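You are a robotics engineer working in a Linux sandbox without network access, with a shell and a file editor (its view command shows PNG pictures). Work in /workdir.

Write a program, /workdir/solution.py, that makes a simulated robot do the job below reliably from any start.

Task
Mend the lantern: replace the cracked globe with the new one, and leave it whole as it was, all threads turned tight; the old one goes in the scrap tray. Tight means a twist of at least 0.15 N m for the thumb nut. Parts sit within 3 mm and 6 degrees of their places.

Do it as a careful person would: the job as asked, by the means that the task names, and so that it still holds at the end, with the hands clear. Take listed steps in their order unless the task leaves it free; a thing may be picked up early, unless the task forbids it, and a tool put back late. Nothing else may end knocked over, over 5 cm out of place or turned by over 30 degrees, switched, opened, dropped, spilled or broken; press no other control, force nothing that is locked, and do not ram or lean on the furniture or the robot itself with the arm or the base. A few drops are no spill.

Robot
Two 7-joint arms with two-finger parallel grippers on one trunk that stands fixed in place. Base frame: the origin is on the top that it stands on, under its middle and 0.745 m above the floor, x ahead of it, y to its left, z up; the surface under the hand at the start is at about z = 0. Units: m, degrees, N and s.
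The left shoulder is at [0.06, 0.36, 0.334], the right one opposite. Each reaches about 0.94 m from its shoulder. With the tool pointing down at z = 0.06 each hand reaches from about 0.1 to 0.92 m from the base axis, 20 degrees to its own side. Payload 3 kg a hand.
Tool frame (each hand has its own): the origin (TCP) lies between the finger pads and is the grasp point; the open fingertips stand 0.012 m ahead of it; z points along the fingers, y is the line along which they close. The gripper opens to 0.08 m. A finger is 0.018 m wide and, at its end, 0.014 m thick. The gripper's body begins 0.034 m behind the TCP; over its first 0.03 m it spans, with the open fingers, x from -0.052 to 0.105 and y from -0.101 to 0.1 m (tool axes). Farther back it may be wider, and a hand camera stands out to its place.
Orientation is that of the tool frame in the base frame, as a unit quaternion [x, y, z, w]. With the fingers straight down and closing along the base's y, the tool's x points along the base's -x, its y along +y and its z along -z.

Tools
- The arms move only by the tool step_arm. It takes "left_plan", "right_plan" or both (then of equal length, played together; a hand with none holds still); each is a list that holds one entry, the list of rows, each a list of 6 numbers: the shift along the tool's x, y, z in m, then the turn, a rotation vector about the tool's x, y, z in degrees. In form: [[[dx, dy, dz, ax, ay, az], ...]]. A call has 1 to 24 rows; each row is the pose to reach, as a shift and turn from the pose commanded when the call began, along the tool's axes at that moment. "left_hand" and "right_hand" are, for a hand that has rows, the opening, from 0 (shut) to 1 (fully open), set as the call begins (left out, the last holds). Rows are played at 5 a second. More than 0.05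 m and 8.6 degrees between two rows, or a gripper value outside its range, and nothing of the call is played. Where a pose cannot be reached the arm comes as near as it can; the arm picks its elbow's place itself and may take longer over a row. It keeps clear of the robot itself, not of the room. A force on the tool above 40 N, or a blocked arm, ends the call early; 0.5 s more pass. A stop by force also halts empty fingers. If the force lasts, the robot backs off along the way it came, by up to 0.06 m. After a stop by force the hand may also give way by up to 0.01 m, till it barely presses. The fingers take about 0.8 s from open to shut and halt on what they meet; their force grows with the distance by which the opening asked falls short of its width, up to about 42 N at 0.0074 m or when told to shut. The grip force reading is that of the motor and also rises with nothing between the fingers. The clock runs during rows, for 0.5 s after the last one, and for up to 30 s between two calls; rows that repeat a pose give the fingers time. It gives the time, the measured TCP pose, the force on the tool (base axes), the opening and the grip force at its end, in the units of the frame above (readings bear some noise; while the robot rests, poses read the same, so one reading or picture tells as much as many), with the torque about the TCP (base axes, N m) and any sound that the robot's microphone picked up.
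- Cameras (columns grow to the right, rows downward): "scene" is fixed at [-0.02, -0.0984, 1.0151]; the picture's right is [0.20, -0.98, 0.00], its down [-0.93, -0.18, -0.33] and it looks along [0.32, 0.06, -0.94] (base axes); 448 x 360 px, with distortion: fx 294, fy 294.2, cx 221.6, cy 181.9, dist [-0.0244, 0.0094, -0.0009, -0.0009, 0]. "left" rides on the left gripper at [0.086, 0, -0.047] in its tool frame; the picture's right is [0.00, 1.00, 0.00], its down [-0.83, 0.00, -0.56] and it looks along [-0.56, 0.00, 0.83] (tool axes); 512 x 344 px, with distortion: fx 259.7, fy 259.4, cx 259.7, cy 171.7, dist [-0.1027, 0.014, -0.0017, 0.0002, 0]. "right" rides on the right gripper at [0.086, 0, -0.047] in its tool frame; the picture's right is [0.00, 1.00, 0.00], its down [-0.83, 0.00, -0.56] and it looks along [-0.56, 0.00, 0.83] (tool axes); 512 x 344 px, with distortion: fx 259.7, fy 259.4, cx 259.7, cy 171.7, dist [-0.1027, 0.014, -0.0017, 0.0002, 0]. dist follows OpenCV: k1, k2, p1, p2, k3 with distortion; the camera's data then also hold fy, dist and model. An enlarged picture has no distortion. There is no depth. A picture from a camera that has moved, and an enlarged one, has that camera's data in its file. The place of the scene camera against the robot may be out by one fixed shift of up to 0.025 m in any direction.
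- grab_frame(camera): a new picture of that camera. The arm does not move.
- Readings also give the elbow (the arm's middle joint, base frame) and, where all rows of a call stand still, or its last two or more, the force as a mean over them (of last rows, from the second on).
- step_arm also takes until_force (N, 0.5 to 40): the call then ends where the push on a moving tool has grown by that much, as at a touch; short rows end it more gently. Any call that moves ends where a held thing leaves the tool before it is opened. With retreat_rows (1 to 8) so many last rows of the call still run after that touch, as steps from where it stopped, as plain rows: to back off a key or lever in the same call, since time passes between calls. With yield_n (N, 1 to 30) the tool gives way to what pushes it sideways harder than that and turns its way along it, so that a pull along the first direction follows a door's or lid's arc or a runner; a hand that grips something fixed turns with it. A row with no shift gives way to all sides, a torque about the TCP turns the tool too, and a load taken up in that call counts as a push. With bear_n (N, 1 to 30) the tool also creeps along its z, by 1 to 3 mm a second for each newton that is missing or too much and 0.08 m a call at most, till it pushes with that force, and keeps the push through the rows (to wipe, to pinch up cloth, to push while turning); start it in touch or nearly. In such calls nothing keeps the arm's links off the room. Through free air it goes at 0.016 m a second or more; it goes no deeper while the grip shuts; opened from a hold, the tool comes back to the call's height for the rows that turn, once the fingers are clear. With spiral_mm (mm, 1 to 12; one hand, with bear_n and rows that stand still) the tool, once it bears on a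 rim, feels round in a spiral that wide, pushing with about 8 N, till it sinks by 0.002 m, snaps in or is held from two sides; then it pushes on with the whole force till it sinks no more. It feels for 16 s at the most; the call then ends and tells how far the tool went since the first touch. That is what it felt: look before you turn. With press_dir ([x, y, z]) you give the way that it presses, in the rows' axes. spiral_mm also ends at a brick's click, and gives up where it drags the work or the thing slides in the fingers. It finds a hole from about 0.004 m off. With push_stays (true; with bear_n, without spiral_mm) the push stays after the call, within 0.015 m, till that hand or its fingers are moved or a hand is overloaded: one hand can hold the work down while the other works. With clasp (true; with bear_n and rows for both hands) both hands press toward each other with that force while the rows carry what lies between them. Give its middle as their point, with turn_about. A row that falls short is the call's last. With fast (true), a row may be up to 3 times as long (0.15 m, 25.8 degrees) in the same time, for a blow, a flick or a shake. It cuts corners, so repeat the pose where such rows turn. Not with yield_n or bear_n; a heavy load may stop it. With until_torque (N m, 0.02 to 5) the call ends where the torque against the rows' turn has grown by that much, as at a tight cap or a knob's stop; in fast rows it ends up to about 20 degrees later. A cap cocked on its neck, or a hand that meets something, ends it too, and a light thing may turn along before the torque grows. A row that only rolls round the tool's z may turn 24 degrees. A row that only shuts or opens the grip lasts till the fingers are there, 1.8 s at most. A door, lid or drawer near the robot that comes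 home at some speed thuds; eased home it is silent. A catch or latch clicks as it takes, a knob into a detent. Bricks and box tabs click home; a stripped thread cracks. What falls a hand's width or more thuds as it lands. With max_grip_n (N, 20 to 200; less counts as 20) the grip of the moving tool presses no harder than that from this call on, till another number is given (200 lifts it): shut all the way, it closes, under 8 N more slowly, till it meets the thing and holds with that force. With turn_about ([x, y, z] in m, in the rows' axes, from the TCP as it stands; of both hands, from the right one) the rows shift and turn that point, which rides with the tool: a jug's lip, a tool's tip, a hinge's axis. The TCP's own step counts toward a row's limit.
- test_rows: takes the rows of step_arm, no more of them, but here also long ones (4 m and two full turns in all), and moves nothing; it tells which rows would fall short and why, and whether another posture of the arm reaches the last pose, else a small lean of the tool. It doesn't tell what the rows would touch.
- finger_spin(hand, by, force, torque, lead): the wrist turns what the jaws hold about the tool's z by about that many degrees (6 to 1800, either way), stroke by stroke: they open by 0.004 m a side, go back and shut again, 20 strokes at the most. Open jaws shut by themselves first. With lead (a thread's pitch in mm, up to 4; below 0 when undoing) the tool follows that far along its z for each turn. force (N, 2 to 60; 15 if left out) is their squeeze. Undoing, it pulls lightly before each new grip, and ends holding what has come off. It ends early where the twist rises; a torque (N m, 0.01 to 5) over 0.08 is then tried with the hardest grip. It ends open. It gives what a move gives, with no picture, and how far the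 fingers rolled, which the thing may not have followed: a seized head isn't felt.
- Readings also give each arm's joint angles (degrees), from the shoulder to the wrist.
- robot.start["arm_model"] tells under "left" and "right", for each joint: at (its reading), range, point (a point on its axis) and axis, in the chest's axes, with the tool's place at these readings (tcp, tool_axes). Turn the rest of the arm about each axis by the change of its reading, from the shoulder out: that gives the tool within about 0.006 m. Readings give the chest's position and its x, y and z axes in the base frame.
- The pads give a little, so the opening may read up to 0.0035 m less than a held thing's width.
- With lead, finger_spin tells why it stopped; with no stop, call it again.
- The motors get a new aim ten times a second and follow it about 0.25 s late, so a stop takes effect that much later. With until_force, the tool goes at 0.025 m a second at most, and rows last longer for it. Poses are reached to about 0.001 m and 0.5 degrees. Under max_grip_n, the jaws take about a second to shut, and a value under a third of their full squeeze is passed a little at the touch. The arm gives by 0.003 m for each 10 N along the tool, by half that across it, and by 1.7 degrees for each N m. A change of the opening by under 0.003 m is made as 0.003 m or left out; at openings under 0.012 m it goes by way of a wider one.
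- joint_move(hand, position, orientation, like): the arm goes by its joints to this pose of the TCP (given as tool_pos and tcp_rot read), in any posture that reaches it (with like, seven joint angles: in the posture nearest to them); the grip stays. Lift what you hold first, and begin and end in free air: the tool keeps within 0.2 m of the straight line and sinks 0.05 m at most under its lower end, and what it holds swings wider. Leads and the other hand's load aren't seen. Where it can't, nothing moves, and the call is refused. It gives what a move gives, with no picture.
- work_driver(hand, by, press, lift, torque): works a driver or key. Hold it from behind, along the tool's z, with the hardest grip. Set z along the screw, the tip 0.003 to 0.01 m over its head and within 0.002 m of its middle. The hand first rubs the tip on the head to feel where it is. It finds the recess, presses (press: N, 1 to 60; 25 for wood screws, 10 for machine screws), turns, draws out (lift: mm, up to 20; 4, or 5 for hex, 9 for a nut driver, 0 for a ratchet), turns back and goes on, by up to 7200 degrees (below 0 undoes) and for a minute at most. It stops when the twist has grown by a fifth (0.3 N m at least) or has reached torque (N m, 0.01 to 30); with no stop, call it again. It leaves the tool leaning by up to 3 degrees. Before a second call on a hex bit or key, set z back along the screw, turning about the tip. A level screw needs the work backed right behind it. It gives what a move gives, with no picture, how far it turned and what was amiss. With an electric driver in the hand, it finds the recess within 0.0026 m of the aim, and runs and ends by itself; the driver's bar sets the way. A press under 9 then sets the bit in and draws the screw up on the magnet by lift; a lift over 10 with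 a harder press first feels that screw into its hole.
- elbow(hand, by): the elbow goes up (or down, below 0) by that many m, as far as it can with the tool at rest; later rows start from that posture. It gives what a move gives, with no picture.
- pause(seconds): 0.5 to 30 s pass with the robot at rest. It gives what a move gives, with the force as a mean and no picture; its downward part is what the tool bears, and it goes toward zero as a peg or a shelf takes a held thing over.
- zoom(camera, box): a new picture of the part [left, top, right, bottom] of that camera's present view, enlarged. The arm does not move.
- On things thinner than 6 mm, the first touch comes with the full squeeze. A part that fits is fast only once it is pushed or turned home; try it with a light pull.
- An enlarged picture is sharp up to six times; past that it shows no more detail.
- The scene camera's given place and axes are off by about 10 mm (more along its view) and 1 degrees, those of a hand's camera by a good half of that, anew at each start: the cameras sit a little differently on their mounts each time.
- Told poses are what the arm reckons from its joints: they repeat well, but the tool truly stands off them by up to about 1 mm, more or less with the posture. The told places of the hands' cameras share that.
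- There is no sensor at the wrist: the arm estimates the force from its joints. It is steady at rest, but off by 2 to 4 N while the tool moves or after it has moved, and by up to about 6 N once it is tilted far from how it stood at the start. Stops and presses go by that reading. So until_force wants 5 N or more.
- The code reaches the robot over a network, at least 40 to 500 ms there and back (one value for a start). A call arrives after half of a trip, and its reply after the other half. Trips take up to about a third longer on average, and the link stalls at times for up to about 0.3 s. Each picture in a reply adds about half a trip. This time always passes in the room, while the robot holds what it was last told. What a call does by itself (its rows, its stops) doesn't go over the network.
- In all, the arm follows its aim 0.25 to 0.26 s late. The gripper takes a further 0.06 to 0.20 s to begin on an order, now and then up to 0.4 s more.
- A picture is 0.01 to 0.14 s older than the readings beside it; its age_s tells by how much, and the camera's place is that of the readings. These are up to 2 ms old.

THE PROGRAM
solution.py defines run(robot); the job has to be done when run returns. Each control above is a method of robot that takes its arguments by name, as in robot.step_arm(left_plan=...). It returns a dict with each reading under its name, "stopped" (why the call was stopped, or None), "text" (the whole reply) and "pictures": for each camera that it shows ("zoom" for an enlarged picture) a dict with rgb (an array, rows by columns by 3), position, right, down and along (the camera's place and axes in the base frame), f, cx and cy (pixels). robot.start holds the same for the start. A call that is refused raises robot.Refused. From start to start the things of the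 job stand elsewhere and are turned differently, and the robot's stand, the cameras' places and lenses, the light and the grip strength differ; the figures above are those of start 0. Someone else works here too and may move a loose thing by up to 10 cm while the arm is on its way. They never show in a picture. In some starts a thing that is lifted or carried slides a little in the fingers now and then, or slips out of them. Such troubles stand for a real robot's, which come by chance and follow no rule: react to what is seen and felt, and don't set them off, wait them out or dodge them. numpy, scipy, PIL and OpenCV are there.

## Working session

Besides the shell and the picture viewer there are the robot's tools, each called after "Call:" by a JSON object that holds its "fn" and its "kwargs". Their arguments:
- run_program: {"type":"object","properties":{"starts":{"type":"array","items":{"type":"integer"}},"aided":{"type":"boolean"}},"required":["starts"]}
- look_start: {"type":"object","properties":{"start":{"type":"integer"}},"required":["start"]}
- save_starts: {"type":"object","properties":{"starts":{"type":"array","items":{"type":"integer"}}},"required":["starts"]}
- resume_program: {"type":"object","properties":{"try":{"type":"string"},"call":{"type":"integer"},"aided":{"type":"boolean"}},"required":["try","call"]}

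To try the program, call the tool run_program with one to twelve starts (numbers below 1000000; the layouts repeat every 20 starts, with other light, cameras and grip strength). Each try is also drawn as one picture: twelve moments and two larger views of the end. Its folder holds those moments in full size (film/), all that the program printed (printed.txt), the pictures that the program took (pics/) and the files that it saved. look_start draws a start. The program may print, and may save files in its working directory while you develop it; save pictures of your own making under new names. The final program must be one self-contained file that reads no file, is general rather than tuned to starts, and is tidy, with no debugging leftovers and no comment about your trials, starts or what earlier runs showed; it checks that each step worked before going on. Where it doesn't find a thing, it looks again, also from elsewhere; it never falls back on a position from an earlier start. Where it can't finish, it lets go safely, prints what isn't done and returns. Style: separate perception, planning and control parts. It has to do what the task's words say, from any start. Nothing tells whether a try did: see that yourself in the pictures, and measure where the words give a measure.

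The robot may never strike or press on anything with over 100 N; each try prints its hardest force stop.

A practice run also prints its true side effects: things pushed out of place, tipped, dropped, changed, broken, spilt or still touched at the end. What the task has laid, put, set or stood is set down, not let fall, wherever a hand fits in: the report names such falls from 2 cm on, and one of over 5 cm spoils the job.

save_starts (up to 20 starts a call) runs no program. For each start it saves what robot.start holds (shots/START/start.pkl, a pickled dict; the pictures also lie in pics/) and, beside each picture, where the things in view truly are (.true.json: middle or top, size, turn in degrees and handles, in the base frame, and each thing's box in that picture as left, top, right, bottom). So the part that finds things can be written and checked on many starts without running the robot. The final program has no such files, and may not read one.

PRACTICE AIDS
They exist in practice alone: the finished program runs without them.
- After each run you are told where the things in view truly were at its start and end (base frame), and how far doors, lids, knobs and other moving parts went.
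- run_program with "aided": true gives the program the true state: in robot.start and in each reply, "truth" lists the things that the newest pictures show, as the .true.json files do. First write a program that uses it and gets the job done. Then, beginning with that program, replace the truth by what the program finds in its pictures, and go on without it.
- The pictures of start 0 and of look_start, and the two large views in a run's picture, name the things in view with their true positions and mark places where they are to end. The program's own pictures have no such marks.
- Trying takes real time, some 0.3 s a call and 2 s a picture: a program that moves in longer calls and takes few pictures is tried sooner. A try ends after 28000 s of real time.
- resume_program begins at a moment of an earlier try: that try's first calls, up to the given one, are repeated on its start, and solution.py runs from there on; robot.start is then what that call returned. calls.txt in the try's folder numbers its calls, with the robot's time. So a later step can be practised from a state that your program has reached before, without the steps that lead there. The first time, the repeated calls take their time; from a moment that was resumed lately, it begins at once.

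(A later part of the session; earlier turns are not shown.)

```bash
cd /workdir && sed -n 1000,1430p solution.py
```

```text
        middle[:2] = self.shoulder + heading(self.azimuth(middle)) * max(length(middle[:2] - self.shoulder), NEAR_REACH)
        goals = [first] * bool(first[2] > self.aim[2] + 0.002) + [middle, last]
        return goals + [self.goal(position, yaw, pitch)] * bool(last[2] > position[2] + 0.002)

    def route(self, position, yaw, pitch=0.0, height=0.0):
        """As legs, but over the top of the leaflet's stand where they would graze it on the way."""
        goals = self.legs(position, yaw, pitch, height)
        if self.table:
            poses = [self.goal()] + self.path(goals, 0.03, 15.0)
            gaps = [self.table.stand_gap(hand_points(pose[:3], *pose[3:])) for pose in poses]
            if min(gaps) < min(0.015, gaps[0] - 0.005, gaps[-1] - 0.005):
                return self.legs(position, yaw, pitch, max(height, STAND_TOP + 0.025 + self.hang))
        return goals

    def travel(self, position, yaw, pitch=0.0, height=0.0, **options):
        self.go(*self.route(position, yaw, pitch, height), settle=1, **options)
        self.trim()

    def centre_on(self, position, yaw=None, pitch=None, tolerance=0.0006):
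        """Small corrections in free air, till the tool stands at the pose; its height may be out by twice the tolerance."""
        for _ in range(3):
            if length((self.pose.position - position) * [1, 1, 0.5]) < tolerance and yaw is None:
                return
            self.go(self.goal(position, yaw, pitch), step=0.003, settle=1)
            self.aim, yaw = self.pose.position, None

    def lower(self, position):
        """Goes down where the way should be free, so slowly that a touch is no blow. A light push may be a false reading."""
        for _ in range(2):
            before = self.aim[2]
            stop = self.move(self.goal(position), step=0.0025, settle=1, until_force=10)
            if not stop:
                return self.trim()
            if "as much as was asked" not in stop or before - self.aim[2] < 0.002:
                break
        raise Trouble(f"something is in the way of the {self.name} hand")

    def touch_down(self, z):
        """Goes slowly down till the tool bears, to a little below z at most. Returns whether it bears."""
        return "force" in str(self.move(self.goal(at(self.aim, z - 0.005)), step=0.0007, until_force=5))

    def escape(self, z):
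        """Goes gently up to a height; where the robot itself is in the way, at a slant."""
        away = at(heading(bearing(self.aim[:2] - self.other_shoulder)), 0)
        for slant in (0.0, 0.25, 0.5):
            way = max(z - self.aim[2], 0.0)
            if not self.move(self.goal(self.aim + way * (UP + slant * away)), step=0.015, settle=1):
                return

    def rise(self, z):
        if self.aim[2] < z - 0.002:
            self.go(self.goal(at(self.aim, z)), step=0.03)


# ======================================================================================
# The job
# ======================================================================================

SPIN_GRIP = 0.0055          # TCP over a nut's top while it is turned
SPIN_OPENING = 0.032
TWIST_STEP = 6.0            # between two looks while a nut is tightened
FINGER_TIGHT = 0.38         # N m, about the most that the fingers can give
HEIGHT_DOUBT = 0.0008       # by so much the camera may misjudge a part's height; a nut's counted turns are finer
STILL_FAST = 6.2            # N, a pull that no free part needs, and that is less than the lantern's weight


class Bench:
    """Looking at, fetching and setting down the things on the table."""

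    def __init__(self, robot):
        self.arms = [Arm(robot, name) for name in ("left", "right")]
        self.nuts = [Part("thumb nut", NUT, "brass", x, NUT_TOP) for x in POSTS]
        self.hood = Part("hood", HOOD, "paint", 0, HOOD_TOP)
        self.old = Part("cracked globe", GLOBE, "yellow", 0, GLOBE_TOP)
        self.new = Part("new globe", GLOBE, "white", 0, GLOBE_TOP)
        self.parts = self.nuts + [self.hood, self.old, self.new]
        self.lantern = Lantern(self.nuts + [self.hood, self.old])
        self.arm = self.table = self.scrap = self.idle_turn = self.trouble = None
        self.surveys = 0
        self.failed = []        # (xy, yaw) at which a part could not be found, taken or set down

    # ---- arms ----

    @property
    def other_arm(self):
        return next(arm for arm in self.arms if arm is not self.arm)

    def use(self, arm, work):
        """Makes an arm the working one, and turns the other's shoulder narrow side on to the work."""
        idle = next(one for one in self.arms if one is not arm)
        turn = float(np.clip(10 - idle.side * idle.azimuth(np.asarray(work)), 10, 55))
        if not self.arm:
            for one in self.arms:
                one.rise(0.39)
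        elif arm is not self.arm:
            self.withdraw()
        if arm is not self.arm or (abs(turn - self.idle_turn) > 10 and length(work[:2] - idle.shoulder) < 0.33):
            idle.posture([turn, -15, -turn - 55, 110, 0, 75, -45])
            self.idle_turn = turn
        if arm is not self.arm:
            arm.posture(READY)
            self.arm = arm
        if arm.wood is None:
            arm.wood = table_colour([arm.look()])
        if self.lantern.pose and not arm.mount.proven:
            self.search_lantern()

    def withdraw(self):
        position = np.array([0.32, 0.08 * self.arm.side, 0.4])
        self.arm.travel(position, nearest_yaw(self.arm, position, self.arm.yaw), height=self.clear_height())

    def arm_for(self, places):
        """The arm that suits some places best; the working one unless it is cramped."""
        return max(self.arms, key=lambda arm: min(reach_margin(arm, places), 0.025) + 0.005 * (arm is self.arm))

    def clear_height(self):
        """The TCP height at which the hand, with what it holds, passes over everything."""
        return max(CLEAR, (HOOD_TOP if self.hood in self.lantern.parts else STUD_TOP) + 0.022 + self.arm.hang)

    def obstacles(self, but):
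        loose = [part for part in self.parts if part.pose is not None and part is not but]
        found = [Obstacle(part.pose.position[:2], part.kind.radius, part.pose.position[2]) for part in loose]
        for x, radius, top in [(0, TANK_RADIUS, TANK_TOP), (0, DOME_RADIUS, HOOD_TOP)] + [(x, NUT_RADIUS, HOOD_TOP) for x in POSTS]:
            found.append(Obstacle(self.lantern.pose.carry([x, 0, 0])[:2], radius, top))
        if self.old.pose is None and but is not self.old and self.scrap is not None:
            found.append(Obstacle(self.scrap[0], 0.04, GLOBE_HEIGHT + TRAY_FLOOR))
        return found

    def failures(self, xy):
        return sum(length(xy - tried) < 0.025 for tried, _ in self.failed)

    # ---- looking ----

    def look_round(self):
        """Surveys the whole table, each time from other places."""
        arm, views = self.arm, []
        ahead, aside, yaw = ((0.35, 0.0, 0), (0.36, -0.05, 15), (0.38, 0.04, -15))[self.surveys % 3]
        self.surveys += 1
        across = sorted((0.33, 0.06, -0.2), key=lambda y: abs(arm.side * y - arm.aim[1]))
        for y in sorted(across, reverse=across[0] > 0):
            arm.travel(np.array([ahead, arm.side * (y + aside), 0.45]), arm.side * yaw, 30, height=self.clear_height())
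            views.append(arm.look())
            if arm.held:
                views[-1].block(arm.held.hull(arm.pose @ arm.held.in_hand))
        arm.wood = table_colour(views)
        survey = Survey(views, arm.wood)
        self.table, self.scrap = Table(survey), survey.scrap_tray() or self.scrap
        for one in self.arms:
            one.table = self.table
        return survey

    def hover(self, point, yaws, above, back=0.02, pitch=0.0):
        """Goes to look at a point, with the first of the yaws that is in reach. Returns whether one was."""
        arm = self.arm
        for yaw in yaws:
            position = viewpoint(arm, point, yaw, above, back)
            room = self.table.stand_gap(hand_points(position, yaw, pitch))
            if room > 0.004 and arm.reaches(arm.route(position, yaw, pitch, self.clear_height())):
                arm.travel(position, yaw, pitch, self.clear_height())
                return True
        return False

    def calibrate(self, sighting, guess):
        """Learns how the camera sits on the hand from more views of the lantern. Returns the lantern's pose, or None."""
        arm, sightings = self.arm, [sighting]
        guess, misfit = arm.mount.learn(sightings, guess)
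        yaw = usable_yaws(arm, guess.position, guess.yaw + 90, 180, 55)[0]
        side = 1 if yaw < arm.yaw else -1
        for turn, pitch in ((50, 0), (0, 15), (-50, 0), (-25, 0), (0, 0), (25, 0)):
            if len(sightings) < 4 and self.hover(at(guess.position, NUT_TOP), [yaw + side * turn], 0.056, 0.01 + 0.003 * pitch, pitch):
                view = arm.look(guess.carry(np.concatenate([circle(point, 0.015) for point in sighting.points[::10]])))
                found = sight(view, sighting.shape, guess, 0.015, 0.005, 3, 1.0, sighting.covers)
                if found.good:
                    sightings.append(found)
                    guess, misfit = arm.mount.learn(sightings, guess)
        arm.mount.proven = len(sightings) > 2 and misfit < 0.0007
        return guess if arm.mount.proven else None

    def see_lantern(self, view, reach, turn, sure=False):
        """Updates the lantern's pose from a view. Returns whether it was found; with sure, only by a fit beyond doubt."""
        lantern, part = self.lantern, self.arm.held
        shape, covers = lantern.model()
        if part:
            covers.append((part.shape, lantern.pose.inverse() @ view.carrier @ part.in_hand))
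        guess = upright(at(lantern.pose.position, 0), lantern.pose.yaw)
        found = sight(view, shape, guess, reach, 0.0, turn, covers=covers)
        if not found.good or (sure and found.support < 0.68):
            return False
        lantern.pose = upright(found.position, found.pose.yaw)
        return True

    def inspect_lantern(self, xy):
        """Looks for the lantern near xy, whichever way it is turned. Returns whether it was found."""
        arm, lantern = self.arm, self.lantern
        if not self.hover(at(xy, NUT_TOP), usable_yaws(arm, xy), 0.14):
            return False
        view, (shape, covers), yaw = arm.look(), lantern.model(), lantern.pose.yaw if lantern.pose else 0.0
        rise, lean = (0.0, 0.15) if arm.mount.proven else (0.015, 1.5)
        ends_differ = sum(nut in lantern.parts for nut in self.nuts) == 1
        found = max((sight(view, shape, upright(at(xy, 0), yaw + turn), 0.03, rise, 90, lean, covers)
                     for turn in (0, 180)[:1 + ends_differ]), key=lambda sighting: sighting.support)
        pose = upright(at(found.position, 0), found.pose.yaw) if found.good else None
        if pose and not arm.mount.proven:
            pose = self.calibrate(found, pose)
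        lantern.pose = pose or lantern.pose
        return pose is not None

    def search_lantern(self):
        """Looks for the lantern where it last was, and then all over the table."""
        if self.lantern.pose and self.inspect_lantern(self.lantern.pose.position[:2]):
            return
        if not any(self.inspect_lantern(xy) for xy in self.look_round().lanterns()):
            raise Trouble("the lantern was not found")

    def overlook_lantern(self, turn, yaw=None, sure=False):
        """A close look at the lantern, which may have swung round a post by turn. Returns whether it was found."""
        arm, pose = self.arm, self.lantern.pose
        yaw = nearest_yaw(arm, pose.position, pose.yaw + 90, 180) if yaw is None else yaw
        above = self.clear_height() + 0.006 - NUT_TOP
        arm.travel(viewpoint(arm, at(pose.position, NUT_TOP), yaw, above), yaw, height=self.clear_height() - 0.015)
        return self.see_lantern(arm.look(), 0.008 + POSTS[0] * math.radians(turn), turn, sure)

    def find_lantern(self, turn=9.0, yaw=None):
        """Where it has swung far round a nut, that nut still fits its old pose; so with a nut on it the fit has to be sure."""
        if not self.overlook_lantern(turn, yaw, any(nut in self.lantern.parts for nut in self.nuts)):
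            self.search_lantern()
            if not self.overlook_lantern(4.0):
                raise Trouble("the lantern is not where it just was")

    def see_part(self, part, guess, reach, turn=4.0, rise=0.004, lean=0.15):
        """A close look at an upright part. Returns its pose, or None."""
        covers = []
        if length((guess.position - self.lantern.pose.position)[:2]) < TANK_RADIUS:
            covers = [(BASE_SHAPE, guess.inverse() @ self.lantern.pose)]
        view = self.arm.look(part.hull(guess, reach + 0.003))
        found = sight(view, part.shape, guess, reach, rise, 0 if part.kind.round else turn, lean, covers)
        return upright(found.position, found.pose.yaw) if found.good and found.distinct else None

    def see_on_lantern(self, part):
        """Looks whether a part that was let go over its place is on the lantern. Returns its pose there, or None."""
        lantern = self.lantern
        seat = lantern.pose @ upright(part.seat)
        self.arm.travel(seat.position + UP * 0.055, self.work_yaw(part), height=seat.position[2] + 0.055)
        pose = (self.see_part(part, lantern.place(part), 0.003)
                or self.see_part(part, seat @ upright(UP * 0.008), 0.008, 12, 0.009, 3.0))
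        lantern.parts = [other for other in lantern.parts if other is not part] + [part] * bool(pose)
        if pose:
            part.pose, rise = None, max(pose.position[2] - seat.position[2], 0.0)
            part.rise = rise if abs(rise - part.rise) > 2 * HEIGHT_DOUBT else part.rise
        else:
            part.pose, part.yaw = upright(at(seat.position, part.kind.height), seat.yaw), None
        return pose

    def inspect_part(self, part, guess):
        """Looks for a loose part near a guess. Returns whether it was found."""
        xy = guess.position[:2]
        self.use(self.arm_for([xy]), xy)
        yaws = sorted(usable_yaws(self.arm, xy), key=lambda yaw: part.yaw is not None and abs(yaw - part.yaw))
        if not self.hover(at(xy, CLEAR), yaws, 0, 0.01):
            return False
        pose = self.see_part(part, guess, 0.02, 90)
        if pose and part in self.nuts and part.yaw is None:     # it has fallen
            part.kind = UPTURNED_NUT if shows_boss(self.arm.look(part.hull(pose, 0.02)), pose.position) else NUT
        if pose and abs(pose.position[2] - part.kind.height - TRAY_FLOOR / 2) < 0.006:
            part.pose, part.lying = pose, None
            return True
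        return part.kind.round and self.see_lying(part, xy)

    def see_lying(self, part, xy):
        """A close look for a round part that lies on its side. Returns whether it was found."""
        kind = part.kind
        view = self.arm.look(circle(at(xy, kind.radius), kind.height / 2 + 0.035))
        found = sight_lying(view, kind, xy)
        middle = found.pose.carry(-UP * kind.height / 2)
        if not found.good or (share_of(view, self.arm.wood, part.material, middle, kind.height / 4) or 0) < 0.6:
            return False
        part.pose, part.lying = upright(middle + UP * kind.radius), found.pose
        return True

    def likely_places(self, part, survey):
        radius = min(part.kind.radius, DOME_RADIUS)
        others, last = self.obstacles(part), (part.pose or self.lantern.pose).position[:2]
        places = [xy for xy in survey.blobs(part.material, 0.6 * part.kind.height, radius)
                  if all(length(xy - other.xy) > 0.8 * other.radius for other in others)]
        return (survey.white_globes() if part is self.new else []) + sorted(places, key=lambda xy: length(xy - last))

    def find_part(self, part):
        """Looks at a loose part from above; where it is not in its place, all over the table."""
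        if part.pose is not None and self.inspect_part(part, part.pose):
            return
        for xy in sorted(self.likely_places(part, self.look_round()), key=self.failures):
            self.failed.append((xy, 0.0))
            if self.inspect_part(part, upright(at(xy, part.kind.height), part.pose.yaw if part.pose else 0.0)):
                self.failed.pop()
                return
        raise Trouble(f"the {part.name} was not found")

    def see_held(self, view):
        """Updates how the held part sits in the fingers."""
        part = self.arm.held
        found = sight_held(view, part)
        if not found.good:
            raise Trouble(f"the {part.name} is not as it was in the fingers")
        part.in_hand = view.carrier.inverse() @ found.pose
        return found.pose

    # ---- picking up and setting down ----

    def gets_to(self, position, yaw, pitch=0.0, swing=0.0):
        """Whether the tool gets down to a pose and can swing there."""
        arm, height = self.arm, self.clear_height()
        goals = arm.route(at(position, height), yaw, pitch, height)
        goals += [arm.goal(at(position, z), yaw, pitch) for z in np.linspace(height, position[2], 15)]
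        return arm.reaches(goals + [arm.goal(position - UP * 0.006, yaw + turn, pitch) for turn in (-swing, swing)])

    def work_yaw(self, part, swing=0.0):
        """The yaw for a part's place on the lantern: the fingers close along the posts' line on the hood, else across it."""
        top = self.lantern.place(part).position
        for yaw in usable_yaws(self.arm, top, self.lantern.pose.yaw + 90 * (part is self.hood), 180, swing + 10):
            if self.gets_to(grip_position(part.kind, top), yaw, 0.0, swing):
                return yaw
        raise Trouble(f"the place of the {part.name} is out of reach")

    def loose_grip(self, part):
        """The yaw and pitch at which to take a loose part, or None. Grips that it can be fitted with come first."""
        arm, kind, pose = self.arm, part.kind, part.pose
        yaws, ranked = usable_yaws(arm, pose.position, 0.0 if kind.round else pose.yaw + 90), []
        for pitch in (0.0, -LEAN, LEAN):
            for cost, yaw in self.table.grips(arm, kind, pose.position, yaws, pitch, self.obstacles(part)):
                cost += 0.4 * bool(pitch) + abs(yaw - (arm.yaw if part.yaw is None else part.yaw)) / 1000
                cost += 0.3 * sum(length(xy - pose.position[:2]) < 0.015 and abs(wrap(yaw - tried, 180)) < 45
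                                  for xy, tried in self.failed)
                if not kind.round:
                    same_way_round = usable_yaws(arm, self.lantern.pose.position, yaw + self.lantern.pose.yaw - pose.yaw, 360)
                    cost += 0.6 * (abs(wrap(yaw - pose.yaw - 90, 180)) > 15) + 0.3 * (not same_way_round)
                ranked.append((cost, yaw, pitch))
        for _, yaw, pitch in sorted(ranked):
            if self.gets_to(grip_position(kind, pose.position, pitch), yaw, pitch):
                return yaw, pitch
        return None

    def pick_up(self, part, guess, yaw, pitch=0.0):
        arm, kind = self.arm, part.kind
        arm.travel(at(guess.position, CLEAR), yaw, pitch, CLEAR, opening=kind.opening)
        arm.lower(guess.position + UP * 0.035)
        pose = self.see_part(part, guess, 0.005)
        if pose is None:
            raise Trouble(f"the {part.name} is not where it just was")
        arm.centre_on(pose.position + UP * 0.03, yaw if kind.round else yaw + wrap(pose.yaw - guess.yaw, 180))
        arm.lower(grip_position(kind, pose.position, pitch))
        arm.centre_on(grip_position(kind, pose.position, pitch))
        part.in_hand = arm.pose.inverse() @ pose
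        if not arm.shut_on(part):
            raise Trouble(f"the fingers missed the {part.name}")
        before, start = arm.force, arm.aim
        for height in (0.006, 0.009):
            arm.go(arm.goal(start + UP * height), step=0.003, settle=1)
            if (before - arm.force)[2] > STILL_FAST:
                arm.go(arm.goal(start), step=0.003, settle=1)
                part.rise = min(part.rise, THREAD_LENGTH - THREAD_PITCH / 2)
                raise Trouble(f"the {part.name} does not come off")
        arm.held, part.pose = part, None
        if part in self.lantern.parts:
            self.lantern.parts.remove(part)
        arm.go(arm.goal(start + UP * 0.025), step=0.008)
        arm.rise(self.clear_height())

    def pick_up_lying(self, globe):
        """Takes a lying globe near one end. It then sits askew in the fingers, and comes upright as it is set down."""
        for arm in (self.arm, self.other_arm):
            self.use(arm, globe.pose.position)
            for end, position, yaw, pitch in lying_grips(arm, globe.lying):
                room = self.table.clearance(hand_points(position, yaw, pitch), self.obstacles(globe))
                if room > 0.004 and self.gets_to(position, yaw, pitch):
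                    arm.travel(at(position, CLEAR), yaw, pitch, CLEAR, opening=0.08)
                    arm.lower(position)
                    globe.in_hand = Pose(position, tool_axes(yaw, pitch)).inverse() @ end
                    if not arm.shut_on(globe):
                        raise Trouble(f"the fingers missed the {globe.name}")
                    arm.held, globe.pose, globe.lying = globe, None, None
                    return arm.rise(self.clear_height())
        raise Trouble(f"there is no room to take the {globe.name}")

    def tip_over(self, nut):
        """Pushes a nut that stands on its rim with the inside of a finger, so that it comes to rest on its boss."""
        arm, top = self.arm, nut.pose.position
        yaws = usable_yaws(arm, top, bearing(nut.lying.axes[:, 2]) + 90, 180)
        yaws = [yaw for _, yaw in self.table.grips(arm, NUT, top, yaws, 0.0, self.obstacles(nut)) if self.gets_to(top, yaw)]
        if not yaws:
            raise Trouble("there is no room to tip the nut over")
        arm.travel(at(top, CLEAR), yaws[0], 0.0, CLEAR, opening=NUT.opening)
        arm.lower(top + UP * 0.05)
        if not self.see_lying(nut, top[:2]):
            raise Trouble("the thumb nut is not where it just was")
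        face, way = nut.lying.position, -nut.lying.axes[:, 2]
        start = face + way * (NUT.opening / 2 - 0.005) + UP * (NUT_RADIUS / 2 + FINGERTIP)
        arm.centre_on(at(start, arm.aim[2]), tolerance=0.002)
        arm.lower(start)
        arm.go(arm.goal(start + way * 0.017 + UP * 0.004), step=0.002)
        arm.rise(CLEAR)
        nut.pose, nut.yaw = upright(at(face + way * (NUT_WHEEL + NUT_RADIUS), NUT_HEIGHT)), None
        self.find_part(nut)
        if nut.lying:
            raise Trouble("the thumb nut still stands on its rim")

    def bring_down(self, top, yaw, tolerance):
        """Lowers the held part, which hangs just above its place, till it rests with its top at a position."""
        arm, part = self.arm, self.arm.held
        for _ in range(4):
            before = arm.pose.position[2]
            bears = arm.touch_down(carrying_pose(part, top, yaw)[0][2])
            over = self.see_held(arm.look()).position[2] - top[2]
            if bears and tolerance[0] < over < tolerance[1]:
                return
            if over < tolerance[0] or before - arm.pose.position[2] < 0.0003:
                break
        raise Trouble(f"the {part.name} does not rest in its place")

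    def let_go(self):
        arm, part = self.arm, self.arm.held
        pose = arm.pose @ part.in_hand
        arm.held = None
        arm.grip(part.kind.opening)
        return upright(pose.position, pose.yaw)

    def set_down(self, spots, floor, material):
        """Sets the held part on the first of the spots (xy, yaw) that is in reach and that the camera shows to be bare."""
        arm, part = self.arm, self.arm.held
        for xy, yaw in sorted(spots, key=lambda spot: self.failures(spot[0])):
            top = at(xy, floor + part.kind.height)
            position, yaw, pitch = carrying_pose(part, top, yaw)
```

```bash
cd /workdir && sed -n 1430,1855p solution.py
```

```text
            position, yaw, pitch = carrying_pose(part, top, yaw)
            if not self.gets_to(position, yaw, pitch):
                continue
            self.failed.append((xy, yaw))
            arm.travel(at(position, self.clear_height()), yaw, pitch, self.clear_height(), step=0.03)
            view = arm.look()
            view.block(part.hull(self.see_held(view)))
            share = share_of(view, arm.wood, material, at(xy, floor), part.kind.radius + 0.012)
            if share is not None and share < 0.85:
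                return False
            arm.centre_on(*carrying_pose(part, at(xy, (view.carrier @ part.in_hand).position[2]), yaw), tolerance=0.003)
            arm.lower(carrying_pose(part, top + UP * 0.011, yaw)[0])
            self.bring_down(top, yaw, (-0.003, TRAY_FLOOR + 0.002))
            part.pose, part.yaw = self.let_go(), yaw
            self.failed.pop()
            arm.rise(top[2] + 0.05)
            pose = self.see_part(part, part.pose, 0.005)
            arm.rise(CLEAR)
            if pose is None:
                raise Trouble(f"the {part.name} does not stand where it was set down")
            part.pose = pose
            return True
        return False

    def park(self, arms=()):
        """Sets the held part down on the table, in reach of the working arm and of the given ones."""
        part = self.arm.held
        for _ in range(3):
            home = self.lantern.pose.position[:2]
            obstacles = self.obstacles(part) + [Obstacle(home, TANK_RADIUS + 0.02, HOOD_TOP)]   # it may walk a little
            if self.hood in self.lantern.parts:
                reserved = self.table.resting_spots([self.arm], HOOD, 0.0, home, obstacles)[:1]
                obstacles += [Obstacle(xy, HOOD.radius + 0.01, HOOD_HEIGHT) for xy, _ in reserved]
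            spots = self.table.resting_spots([self.arm, *arms], part.kind, pitch_in_hand(part), home, obstacles)
            if self.set_down(spots, 0.0, "floor"):
                return
            self.look_round()
        raise Trouble(f"there is no room for the {part.name}")

    def fetch(self, part, goal):
        """Gets a part straight into the hand of an arm that reaches the goal; where need be, by way of the table."""
        for _ in range(4):
            if self.arm.held and self.arm.held is not part:
                self.park()
            if part in self.lantern.parts:
                place = self.lantern.place(part).position
                self.use(self.arm_for([place, goal]), place)
                self.find_lantern()
                self.pick_up(part, self.lantern.place(part), self.work_yaw(part))
            elif not self.arm.held:
                self.take_loose(part, goal)
            if part.kind is UPTURNED_NUT:
                self.turn_over(part)
            if reach_margin(self.arm, [goal]) < 0:
                self.park([self.other_arm])
            elif askew(part):
                self.park()
            else:
                return
        raise Trouble(f"there is no good hold on the {part.name}")

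    def take_loose(self, part, goal):
        if part.pose is None:
            self.find_part(part)
        for _ in range(2):
            xy = part.pose.position[:2]
            arm = self.arm_for([xy, goal])
            self.use(arm if reach_margin(arm, [xy, goal]) > 0 else self.arm_for([xy]), xy)
            self.find_part(part)
            if length(part.pose.position[:2] - xy) < 0.02:
                break
        if part.lying and part.kind is GLOBE:
            return self.pick_up_lying(part)
        if part.lying:
            self.tip_over(part)
        if part.kind is UPTURNED_NUT and not self.other_arm.mount.proven:
            self.use(self.other_arm, self.lantern.pose.position)
        xy, grip = part.pose.position[:2], self.loose_grip(part)
        if grip is None and reach_margin(self.other_arm, [xy]) > -0.02:
            self.use(self.other_arm, xy)
            grip = self.loose_grip(part)
        if grip is None:
            raise Trouble(f"there is no room to take the {part.name}")
        self.failed.append((xy, grip[0]))
        self.pick_up(part, part.pose, *grip)
        self.failed.pop()

    def turn_over(self, nut):
        """Hands an upturned nut to the other hand, which takes it from the far side and so has it the right way up."""
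        giver, taker = self.arm, self.other_arm
        self.withdraw()
        for arm, angles in ((giver, READY), (taker, READY), (taker, ACCEPTING), (giver, OFFERING)):
            arm.posture(angles)
        pose, way = giver.pose @ nut.in_hand @ Pose(-UP * NUT_WHEEL, rotation([180, 0, 0])), giver.pose.axes[:, 2]
        yaw = taker.yaw + wrap(bearing(way) - taker.yaw)
        far, near, there = (taker.goal(pose.position + way * off, yaw, 90) for off in (0.1, 0.025, NUT.grip))
        taken = (giver.holds(nut) and not taker.move(far, near, step=0.02, settle=1, opening=NUT.opening)
                 and not taker.move(there, step=0.0025, settle=1, until_force=12) and taker.shut_on(nut))
        (giver if taken else taker).grip(NUT.opening)
        in_hand = taker.pose.inverse() @ pose
        taker.move(far, step=0.01)
        for arm in (taker, giver):
            arm.posture(READY)
        if not taken:
            raise Trouble("the other hand did not get the nut")
        nut.kind, nut.in_hand, giver.held, taker.held = NUT, in_hand, None, nut
        self.use(taker, self.lantern.pose.position)

    def recover(self):
        """After a trouble: gets the hand back into free air, and notes where a lost part may be."""
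        arm, part, slipped = self.arm, self.arm.held, isinstance(self.trouble, Slip)
        self.trouble = None
        if slipped:
            last = arm.pose @ part.in_hand
            arm.held, part.pose, part.yaw = None, upright(at(last.position, part.kind.height), last.yaw), None
        elif not part and arm.gap > 0.01:
            arm.grip(arm.gap + 0.008)
        arm.escape(self.clear_height())
        if slipped:
            arm.grip(part.kind.opening)
            if length((part.pose.position - self.lantern.place(part).position)[:2]) < 0.02:
                self.see_on_lantern(part)


class Job(Bench):
    """The steps of the repair. Each can be called again after a trouble, and goes on from where things stand."""

    def begin(self):
        self.use(self.arms[0], [0.3, 0.0])
        self.search_lantern()
        places = self.table.survey.white_globes() or self.look_round().white_globes()
        if not places:
            raise Trouble("the new globe was not found")
        self.new.pose = upright(at(places[0], GLOBE_HEIGHT + TRAY_FLOOR))

    # ---- nuts on their posts ----

    def see_nut(self, nut, reach):
        """Looks at a nut between the fingers, and returns its top. Updates the lantern's place, and a rise that is clearly wrong."""
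        guess = self.lantern.place(nut)
        view = self.arm.look(circle(guess.position, NUT_RADIUS + reach + 0.002))
        found = sight(view, NUT_FACE, guess, reach, 0.002)
        if not found.good:
            raise Trouble("a nut is not where it just was")
        self.lantern.pose = upright(self.lantern.pose.position + at(found.position - guess.position, 0), self.lantern.pose.yaw)
        miss = found.position[2] - NUT_TOP - nut.rise
        nut.rise += (miss - np.clip(miss, -HEIGHT_DOUBT, HEIGHT_DOUBT)) / 2
        return found.position

    def face_nut(self, nut):
        """Readies an arm for work on a nut, and returns the yaw in the middle of its strokes."""
        if self.arm.held:
            self.park()
        for _ in range(2):
            place = self.lantern.place(nut).position
            self.use(self.arm_for([place]), place)
            self.find_lantern()
            if self.arm is self.arm_for([self.lantern.place(nut).position]):
                break
        return self.work_yaw(nut, 48)

    def square(self, yaw):
        return yaw + wrap(self.lantern.pose.yaw - yaw, 180)

    def straddle(self, nut, yaw):
        """From above: brings the open fingers down on either side of a nut."""
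        arm = self.arm
        top = self.lantern.place(nut).position
        arm.travel(top + UP * 0.035, yaw, height=top[2] + 0.035, opening=SPIN_OPENING, max_grip_n=NUT.squeeze)
        arm.lower(top + UP * SPIN_GRIP)

    def stroke(self, nut, top, turn, shift):
        """Grips a nut and turns it by some degrees, while the tool also makes a small shift."""
        arm = self.arm
        arm.centre_on(top + UP * SPIN_GRIP)
        arm.go(arm.goal(arm.aim + shift + UP * THREAD_PITCH * turn / 360, arm.yaw + turn), turn=23, wait=3, opening=0.0)
        if not arm.holds(nut):
            raise Trouble("the fingers do not turn the nut")
        nut.count(turn)

    def spin(self, nut, sense, goal, extra=0):
        """Turns a nut up (sense 1) or down (-1) till its rise has passed the goal, and then by some extra strokes."""
        middle, stalled = self.face_nut(nut), 0
        arm, home = self.arm, self.lantern.place(nut).position
        while stalled < 2:
            first, yaw, middle = nut.rise, self.lantern.pose.yaw, self.square(middle)
            self.straddle(nut, middle - sense * half_stroke(nut.rise))
            for count in range(9):
                last, top = self.lantern.place(nut).position, self.see_nut(nut, 0.004)
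                if count and length((top - last)[:2]) > 0.003:          # the lantern may have swung round
                    break
                left = 360 * sense * (goal - nut.rise) / THREAD_PITCH
                if left < 15:
                    extra -= 1
                    if extra < 0:
                        return
                turn = sense * min(sense * (middle - arm.yaw) + half_stroke(nut.rise), left if sense < 0 else 180)
                if top[2] < NUT_TOP + THREAD_LENGTH - THREAD_PITCH / 2:
                    shift = limited(0.2 * at(home - top, 0), 0.0006)    # keeps the lantern from walking off
                else:
                    shift = -0.0007 * UP * (sense < 0)                  # helps the thread to take
                self.stroke(nut, top, turn, shift)
                back = middle - sense * half_stroke(nut.rise) if count < 8 else arm.yaw
                arm.go(arm.goal(top + UP * (SPIN_GRIP + THREAD_PITCH * turn / 360), back),
                       turn=23, wait=2, settle=1, opening=SPIN_OPENING)
                arm.trim()
            self.find_lantern(15.0, arm.yaw)
            if sense < 0 and nut.rise < 2 * HEIGHT_DOUBT and wrap(yaw - self.lantern.pose.yaw) > 10:
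                nut.rise = 0.0                                          # it is on its seat
                return
            stalled += sense * (nut.rise - first) < 0.0008
        raise Trouble("a nut does not follow its thread")

    def turn_in(self, nut):
        """One stroke down the thread. A nut that has come back on its stud may lock if it is undone at once."""
        self.straddle(nut, self.face_nut(nut) + 30)
        self.stroke(nut, self.see_nut(nut, 0.004), -60, -0.0007 * UP)
        self.arm.grip(SPIN_OPENING)

    def take_off_nut(self, nut):
        if nut in self.lantern.parts:
            if nut.rise > THREAD_LENGTH - THREAD_PITCH:
                self.turn_in(nut)
            self.spin(nut, 1, THREAD_LENGTH - 0.0003, extra=3)
        self.put_aside(nut)

    def turned_along(self):
        """While a nut is gripped: looks whether the lantern has left its yaw."""
        pose, (shape, covers) = self.lantern.pose, self.lantern.model((NUT, HOOD))
        found = sight(self.arm.look(), shape, pose, 0.008, 0.0, 8.0, 0.7, covers)
        return found.support < 0.4 or wrap(pose.yaw - found.pose.yaw) > 3 or found.pose.tilt > 2

    def twist_step(self):
        self.arm.go(self.arm.goal(yaw=self.arm.yaw - TWIST_STEP), turn=TWIST_STEP)
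        return self.arm.twist

    def firm_stroke(self, nut, middle):
        """Turns a nut down step by step, till it is hard to turn or the lantern turns along. Returns by how much.

        The hand bears on the nut, so that the lantern stands firm; the twist counts from what the same steps read in the air.
        """
        arm, top = self.arm, self.lantern.place(nut).position
        arm.travel(top + UP * 0.035, middle + 30 + 4 * TWIST_STEP, height=top[2] + 0.035)
        idle = np.mean([self.twist_step() for _ in range(4)])
        self.straddle(nut, middle + 30)
        top = self.see_nut(nut, 0.004)
        arm.centre_on(top + UP * SPIN_GRIP)
        if not arm.shut_on(nut):
            raise Trouble("the fingers do not turn the nut")
        inward = limited(at(arm.shoulder - top[:2], 0), 0.0006) + limited(at(self.lantern.pose.position - top, 0), 0.0004)
        arm.go(arm.goal(arm.aim + inward - UP * 0.003), step=0.002)
        twists = [0.0]
        while arm.yaw > middle - 29:
            twists.append(self.twist_step() - idle)
            nut.count(-TWIST_STEP)
            nut.twist = max(nut.twist, np.mean(twists[-2:]))
            if nut.twist > FINGER_TIGHT or self.turned_along():
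                break
        arm.grip(SPIN_OPENING)
        return middle + 30 - arm.yaw

    def tighten(self, nut):
        """Tight is a twist well over the measure; or one over it, at which the lantern turns along or the fingers slip."""
        middle, left, swing = self.face_nut(nut), 360 * (nut.rise + 2 * HEIGHT_DOUBT) / THREAD_PITCH, 0.0
        while left > 0 and swing < 2.5 and nut.twist <= FINGER_TIGHT:
            before = self.lantern.pose.yaw
            left -= self.firm_stroke(nut, self.square(middle))
            self.find_lantern(15.0, self.arm.yaw)
            swing = wrap(before - self.lantern.pose.yaw)
        if nut.rise > THREAD_PITCH / 2 or nut.twist < TIGHT:
            nut.twist = 0.0
            raise Trouble("a nut does not get tight")
        print(f"A nut is tight, at about {nut.twist:.2f} N m.")

    # ---- parts off and on ----

    def put_aside(self, part):
        if part in self.lantern.parts or self.arm.held is part:
            if self.arm.held is not part:
                self.fetch(part, self.lantern.place(part).position)
            self.park()
        else:
            self.find_part(part)

    def scrap_spots(self):
        """Places in the scrap tray, as (xy, yaw), the best first."""
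        arm, (middle, side) = self.arm, self.scrap
        spots = []
        for along, across in itertools.product((0, -0.03, 0.03), (0, -0.02, 0.02)):
            xy = middle + along * heading(side) + across * heading(side + 90)
            top = at(xy, TRAY_FLOOR + GLOBE_HEIGHT)
            ranked = self.table.grips(arm, GLOBE, top, usable_yaws(arm, xy), pitch_in_hand(self.old), self.obstacles(self.old))
            spots += [(cost + 2 * length(xy - middle) + 3 * crampedness(arm, xy), xy, yaw) for cost, yaw in ranked[:4]]
        return [spot[1:] for spot in sorted(spots, key=lambda spot: spot[0])]

    def scrapped(self):
        """Looks whether the cracked globe already stands in the scrap tray."""
        if self.old.pose is None or self.scrap is None:
            return False
        self.find_part(self.old)
        offset = upright(at(self.scrap[0], 0), self.scrap[1]).inverse().carry(self.old.pose.position)[:2]
        return bool(np.all(np.abs(offset) < SCRAP_SIZE / 2 - GLOBE_RADIUS))

    def scrap_old_globe(self):
        if self.scrapped():
            return
        if self.old not in self.lantern.parts:
            self.look_round()
        for _ in range(3):
            if self.scrap is not None:
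                self.fetch(self.old, self.scrap[0])
                self.use(self.arm, self.scrap[0])
                if self.set_down(self.scrap_spots(), TRAY_FLOOR, "grey"):
                    return
            self.look_round()
        raise Trouble("the scrap tray was not found")

    def line_up(self, part, yaw, above):
        """Brings the held part straight above its place on the lantern, with both in view. Returns the yaw."""
        arm = self.arm
        for count in range(4):
            if not part.kind.round:
                yaw += wrap(self.lantern.pose.yaw - yaw_in_hand(part) - yaw, 180)
            position, yaw, pitch = carrying_pose(part, self.lantern.place(part).position + UP * above, yaw)
            if count and length(position - arm.pose.position) < 0.002 and abs(pitch - arm.pitch) < 1.2 and abs(yaw - arm.yaw) < 1.2:
                arm.centre_on(position, yaw, pitch)
                return yaw
            if askew(part):
                break
            if arm.aim[2] > position[2] + 0.02:
                arm.travel(at(position, arm.aim[2]), yaw, pitch, step=0.03)
                arm.lower(position)
            arm.centre_on(position, yaw, pitch)
            view = arm.look()
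            self.see_held(view)
            if not self.see_lantern(view, 0.003, 2.0):
                raise Trouble("the lantern is not where it just was")
        arm.rise(self.clear_height())
        self.park()
        raise Trouble(f"the {part.name} could not be lined up")

    def sits(self, part):
        """Looks whether a part that was set on the lantern is in its place."""
        place = self.lantern.pose.carry(part.seat + UP * THREAD_LENGTH * (part.kind is NUT))
        pose = self.see_on_lantern(part)
        return bool(pose) and length(pose.position - place) < 0.0022

    def fit(self, part):
        """Sets a part in its place on the lantern."""
        if part in self.lantern.parts and self.sits(part):
            return
        self.fetch(part, self.lantern.place(part).position)
        part.rise = THREAD_LENGTH * (part.kind is NUT)
        self.find_lantern()
        arm, yaw = self.arm, self.work_yaw(part)
        if part is self.hood:   # the same way round as it was, if the wrist can
            yaws = usable_yaws(arm, self.lantern.pose.position, self.lantern.pose.yaw - yaw_in_hand(part), 360)
            yaw = next((one for one in yaws if self.gets_to(self.lantern.place(part).position, one)), yaw)
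        if part.kind is GLOBE:
            yaw = self.line_up(part, yaw, STUD_TOP + 0.015 + GLOBE_HEIGHT - GLOBE_TOP)
        yaw = self.line_up(part, yaw, part.kind.hover)
        if part is self.hood:
            arm.lower(arm.aim - UP * 0.012)
        self.bring_down(self.lantern.place(part).position, yaw, (-0.002, 0.0015))
        self.let_go()
        self.lantern.parts.append(part)
        if not self.sits(part):
            raise Trouble(f"the {part.name} does not sit in its place")

    def put_on_nut(self, nut):
        if nut not in self.lantern.parts or nut.rise > THREAD_LENGTH - THREAD_PITCH / 2:
            self.fit(nut)
        self.spin(nut, -1, 0.0003)

    def leave(self):
        if self.arm.held:
            self.park()
        self.withdraw()

    def give_up(self):
        """With no place found for the held part: lowers it till it rests on what lies below, and lets it go."""
        if self.arm.held:
            self.arm.touch_down(self.arm.held.kind.height)
            self.let_go()
        self.arm.escape(CLEAR)

    def steps(self):
        first, second = self.nuts
        return [("find the lantern and the new globe", self.begin),
                ("take off the first nut", lambda: self.take_off_nut(first)),
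                ("take off the second nut", lambda: self.take_off_nut(second)),
                ("take off the hood", lambda: self.put_aside(self.hood)),
                ("put the cracked globe in the scrap tray", self.scrap_old_globe),
                ("put in the new globe", lambda: self.fit(self.new)),
                ("put on the hood", lambda: self.fit(self.hood)),
                ("screw on the first nut", lambda: self.put_on_nut(first)),
                ("screw on the second nut", lambda: self.put_on_nut(second)),
                ("tighten the second nut", lambda: self.tighten(second)),
                ("tighten the first nut", lambda: self.tighten(first)),
                ("take the hands away", self.leave)]


def attempt(job, robot, step, tries=8):
    """Runs a step till it works. Returns whether it did."""
    for _ in range(tries):
        try:
            if job.trouble and job.arm:
                job.recover()
            step()
            return True
        except (Trouble, robot.Refused, ValueError, cv2.error) as trouble:
            print(f"Trouble: {trouble}")
            job.trouble = trouble
    return False


def run(robot):
    job = Job(robot)
    steps = job.steps()
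    for index, (name, step) in enumerate(steps):
        if not attempt(job, robot, step):
            if job.arm and not attempt(job, robot, job.leave, 2):
                attempt(job, robot, job.give_up, 2)
            print("Not done: " + "; ".join(name for name, _ in steps[index:]))
            return
    print("The lantern is mended.")
```

```bash
cd /workdir && ls runs/054_start451 && cat runs/054_start451/printed.txt | tail -30 && cat dev/t51.py && cat dev/t50.py && cat dev/e17.py && sed -n 300,345p runs/054_start451/calls.txt
```

```text
calls.txt
film
film.png
pics
printed.txt
solution.py
Trouble: the hood slipped out of the fingers
Trouble: the hood was not found
Trouble: the hood was not found
Trouble: the hood was not found
Trouble: the hood was not found
Trouble: the hood was not found
Trouble: the hood was not found
Trouble: the hood was not found
Not done: take off the hood; put the cracked globe in the scrap tray; put in the new globe; put on the hood; screw on the first nut; screw on the second nut; tighten the second nut; tighten the first nut; take the hands away
__name__='lib'
exec(open('/workdir/dev/t50.py').read())
for rp in (0.023,0.024,0.025):
    S=Shape(rings=[(x,-0.036,0.011,o-130,o+130) for x,o in zip(POSTS,(0,180))]+[(x,-0.036,0.0036) for x in POSTS]+[(0,-0.036,DOME_RADIUS,f,f+140) for f in (20,200)]+[(0,-0.041,rp),(0,-0.002,KNOB_RADIUS)],
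        bodies=HOOD_SHAPE.profiles+[(0,[(-0.041,rp),(-0.036,rp)])],spacing=0.0015)
    ims=[];lab=[]
    for n in (370,379,394):
        v=picview('054_start451',n); t=time.time()
        fs=[]
        for yaw in range(0,360,30):
          for roll in (-25,0,25):
            g=upright(at((0.372,-0.1),0.022),yaw)@Pose(np.zeros(3),rotation([0,125,0])@rotation([0,0,90+roll]))@upright(UP*0.0205)
            fs.append(sight(v,S,g,0.025,0.001,15,5.0))
        fs.sort(key=lambda s:-s.support)
        p=fs[0].pose
        print(rp,n,round(time.time()-t,1),p.position,p.carry(-UP*0.0205),'ear z',round(p.axes[2,0],2),[(round(s.support,2),round(bearing(s.pose.axes[:,2])),round(s.pose.tilt)) for s in fs[:6]])
        ims.append(overlay(fs[0],size=(440,330)));lab.append(f'{n} {fs[0].support:.2f}')
    if rp==0.024: save('/workdir/my/m1.png',ims,3,lab)
exec(open('/workdir/dev/lib.py').read())
import json,time
def picview(run,n):
    f=glob.glob(f'/workdir/runs/{run}/pics/{n}_*.png')[0]; d=json.load(open(f[:-4]+'.json')); d['rgb']=cv2.imread(f)[...,::-1]
    ax=Rotation.from_matrix(np.c_[d['right'],d['down'],d['along']]).as_matrix()
    v=View(d,Pose(np.array(d['position']),ax),Pose(np.zeros(3),np.eye(3)),0.08); v.clear[:]=1
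    return v
if __name__=='__main__':
  for rb in (0.006,0.0065,0.007):
    S=Shape(rings=[(0,0,NUT_RADIUS),(0,-NUT_WHEEL,NUT_RADIUS),(0,-NUT_HEIGHT,rb)],bodies=[(0,[(-NUT_WHEEL,NUT_RADIUS),(0,NUT_RADIUS)]),(0,[(-NUT_HEIGHT,rb),(-NUT_WHEEL,rb)])],spacing=0.00065)
    ims=[];lab=[]
    for n in (713,722,734,743,754,763,694):
        v=picview('050_start424',n); t=time.time()
        end=Pose(np.array([NUT_HEIGHT/2,0,0]),rotation([0,90,0]))
        fs=[sight(v,S,upright(at((0.447,0.334),NUT_RADIUS+0.002),yaw)@end,0.025,0.001,10,0.5) for yaw in range(0,360,20)]
        fs.sort(key=lambda s:-s.support)
        print(rb,n,round(time.time()-t,1),fs[0].position,[(round(s.support,2),round(bearing(s.pose.axes[:,2]))) for s in fs[:6]])
        ims.append(overlay(fs[0],size=(300,300)));lab.append(f'{n} {fs[0].support:.2f}')
    if rb==0.0065: save('/workdir/my/m1.png',ims,4,lab)

def run(robot):
    """Resumed after a nut has landed on its rim; then sets it on its rim again on purpose."""
    robot.start['pictures']={n:robot.grab_frame(camera=n)['pictures'][n] for n in('left','right')}
    job=Job(robot); rng=np.random.default_rng(SEED)
    job.lantern.parts=[job.nuts[0],job.hood,job.new]; job.arm=job.arms[0]; job.idle_turn=55
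    job.nuts[0].rise=0.0005; nut=job.nuts[1]
    job.arm.rise(0.3); job.search_lantern()
    job.old.pose=upright([0.309,-0.391,0.079]); nut.pose=upright([0.445,0.335,0.014])
    home=job.lantern.pose.position[:2]
    for n in range(ROUNDS):
        ok=attempt(job,robot,lambda: job.fetch(nut,job.lantern.pose.position),5)
        log('FETCHED',n,ok,job.arm.reply['clock'])
        if not ok or not attempt(job,robot,lambda: job.put_aside(nut),4): return
        try:
            arm=job.arm; job.find_part(nut); job.pick_up(nut,nut.pose,nut.yaw,-20)
            for k in range(2000):
                xy=rng.uniform([0.15,-0.1],[0.45,0.35]); yaw=rng.choice(usable_yaws(arm,xy))+rng.uniform(-15,15); pos=at(xy,0.05)
                if job.table.survey.read(job.table.even,xy)<0.07 or length(xy-home)<0.14 or reach_margin(arm,[xy])<0: continue
                if job.table.clearance(hand_points(pos,yaw,62),job.obstacles(nut))>0.01 and job.gets_to(pos,yaw,62): break
            arm.travel(at(pos,job.clear_height()),yaw,62,job.clear_height()); arm.lower(pos); arm.touch_down(0.018)
            log('release at',arm.pose.position)
            arm.held=None; arm.grip(0.05); arm.rise(0.24); arm.travel(arm.aim,arm.yaw,0)
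            arm.reply=robot.pause(seconds=3); log('DROPPED',xy)
            nut.pose,nut.yaw=upright(at(xy,0.014)),None
        except Trouble as t:
            log('test trouble',t); job.trouble=t
    attempt(job,robot,lambda: job.put_on_nut(nut))
SEED,ROUNDS=1,6
300 529.9 s step_arm
301 530.2 s zoom
302 532.1 s step_arm
303 535.1 s step_arm
304 535.4 s grab_frame
305 536.0 s test_rows
306 537.4 s step_arm
307 538.5 s step_arm
308 538.8 s zoom
309 540.8 s step_arm
310 541.9 s step_arm
311 543.1 s step_arm
312 546.9 s step_arm
313 549.1 s step_arm
314 550.5 s step_arm
315 551.7 s step_arm
316 552.9 s step_arm
317 553.9 s step_arm
318 554.5 s test_rows
319 556.5 s step_arm
320 557.7 s step_arm
321 560.1 s step_arm
322 560.4 s test_rows
323 561.8 s step_arm
324 562.0 s zoom
325 569.4 s step_arm
326 569.6 s grab_frame
327 572.1 s step_arm
328 572.4 s grab_frame
329 575.1 s step_arm
330 575.3 s grab_frame
331 575.9 s test_rows
332 579.6 s step_arm
333 579.9 s zoom
334 584.9 s step_arm
335 586.1 s step_arm
336 586.3 s test_rows
337 587.7 s step_arm
338 588.0 s zoom
339 594.1 s step_arm
340 594.4 s grab_frame
341 596.7 s step_arm
342 597.0 s grab_frame
343 599.3 s step_arm
344 599.6 s grab_frame
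345 600.1 s test_rows
```

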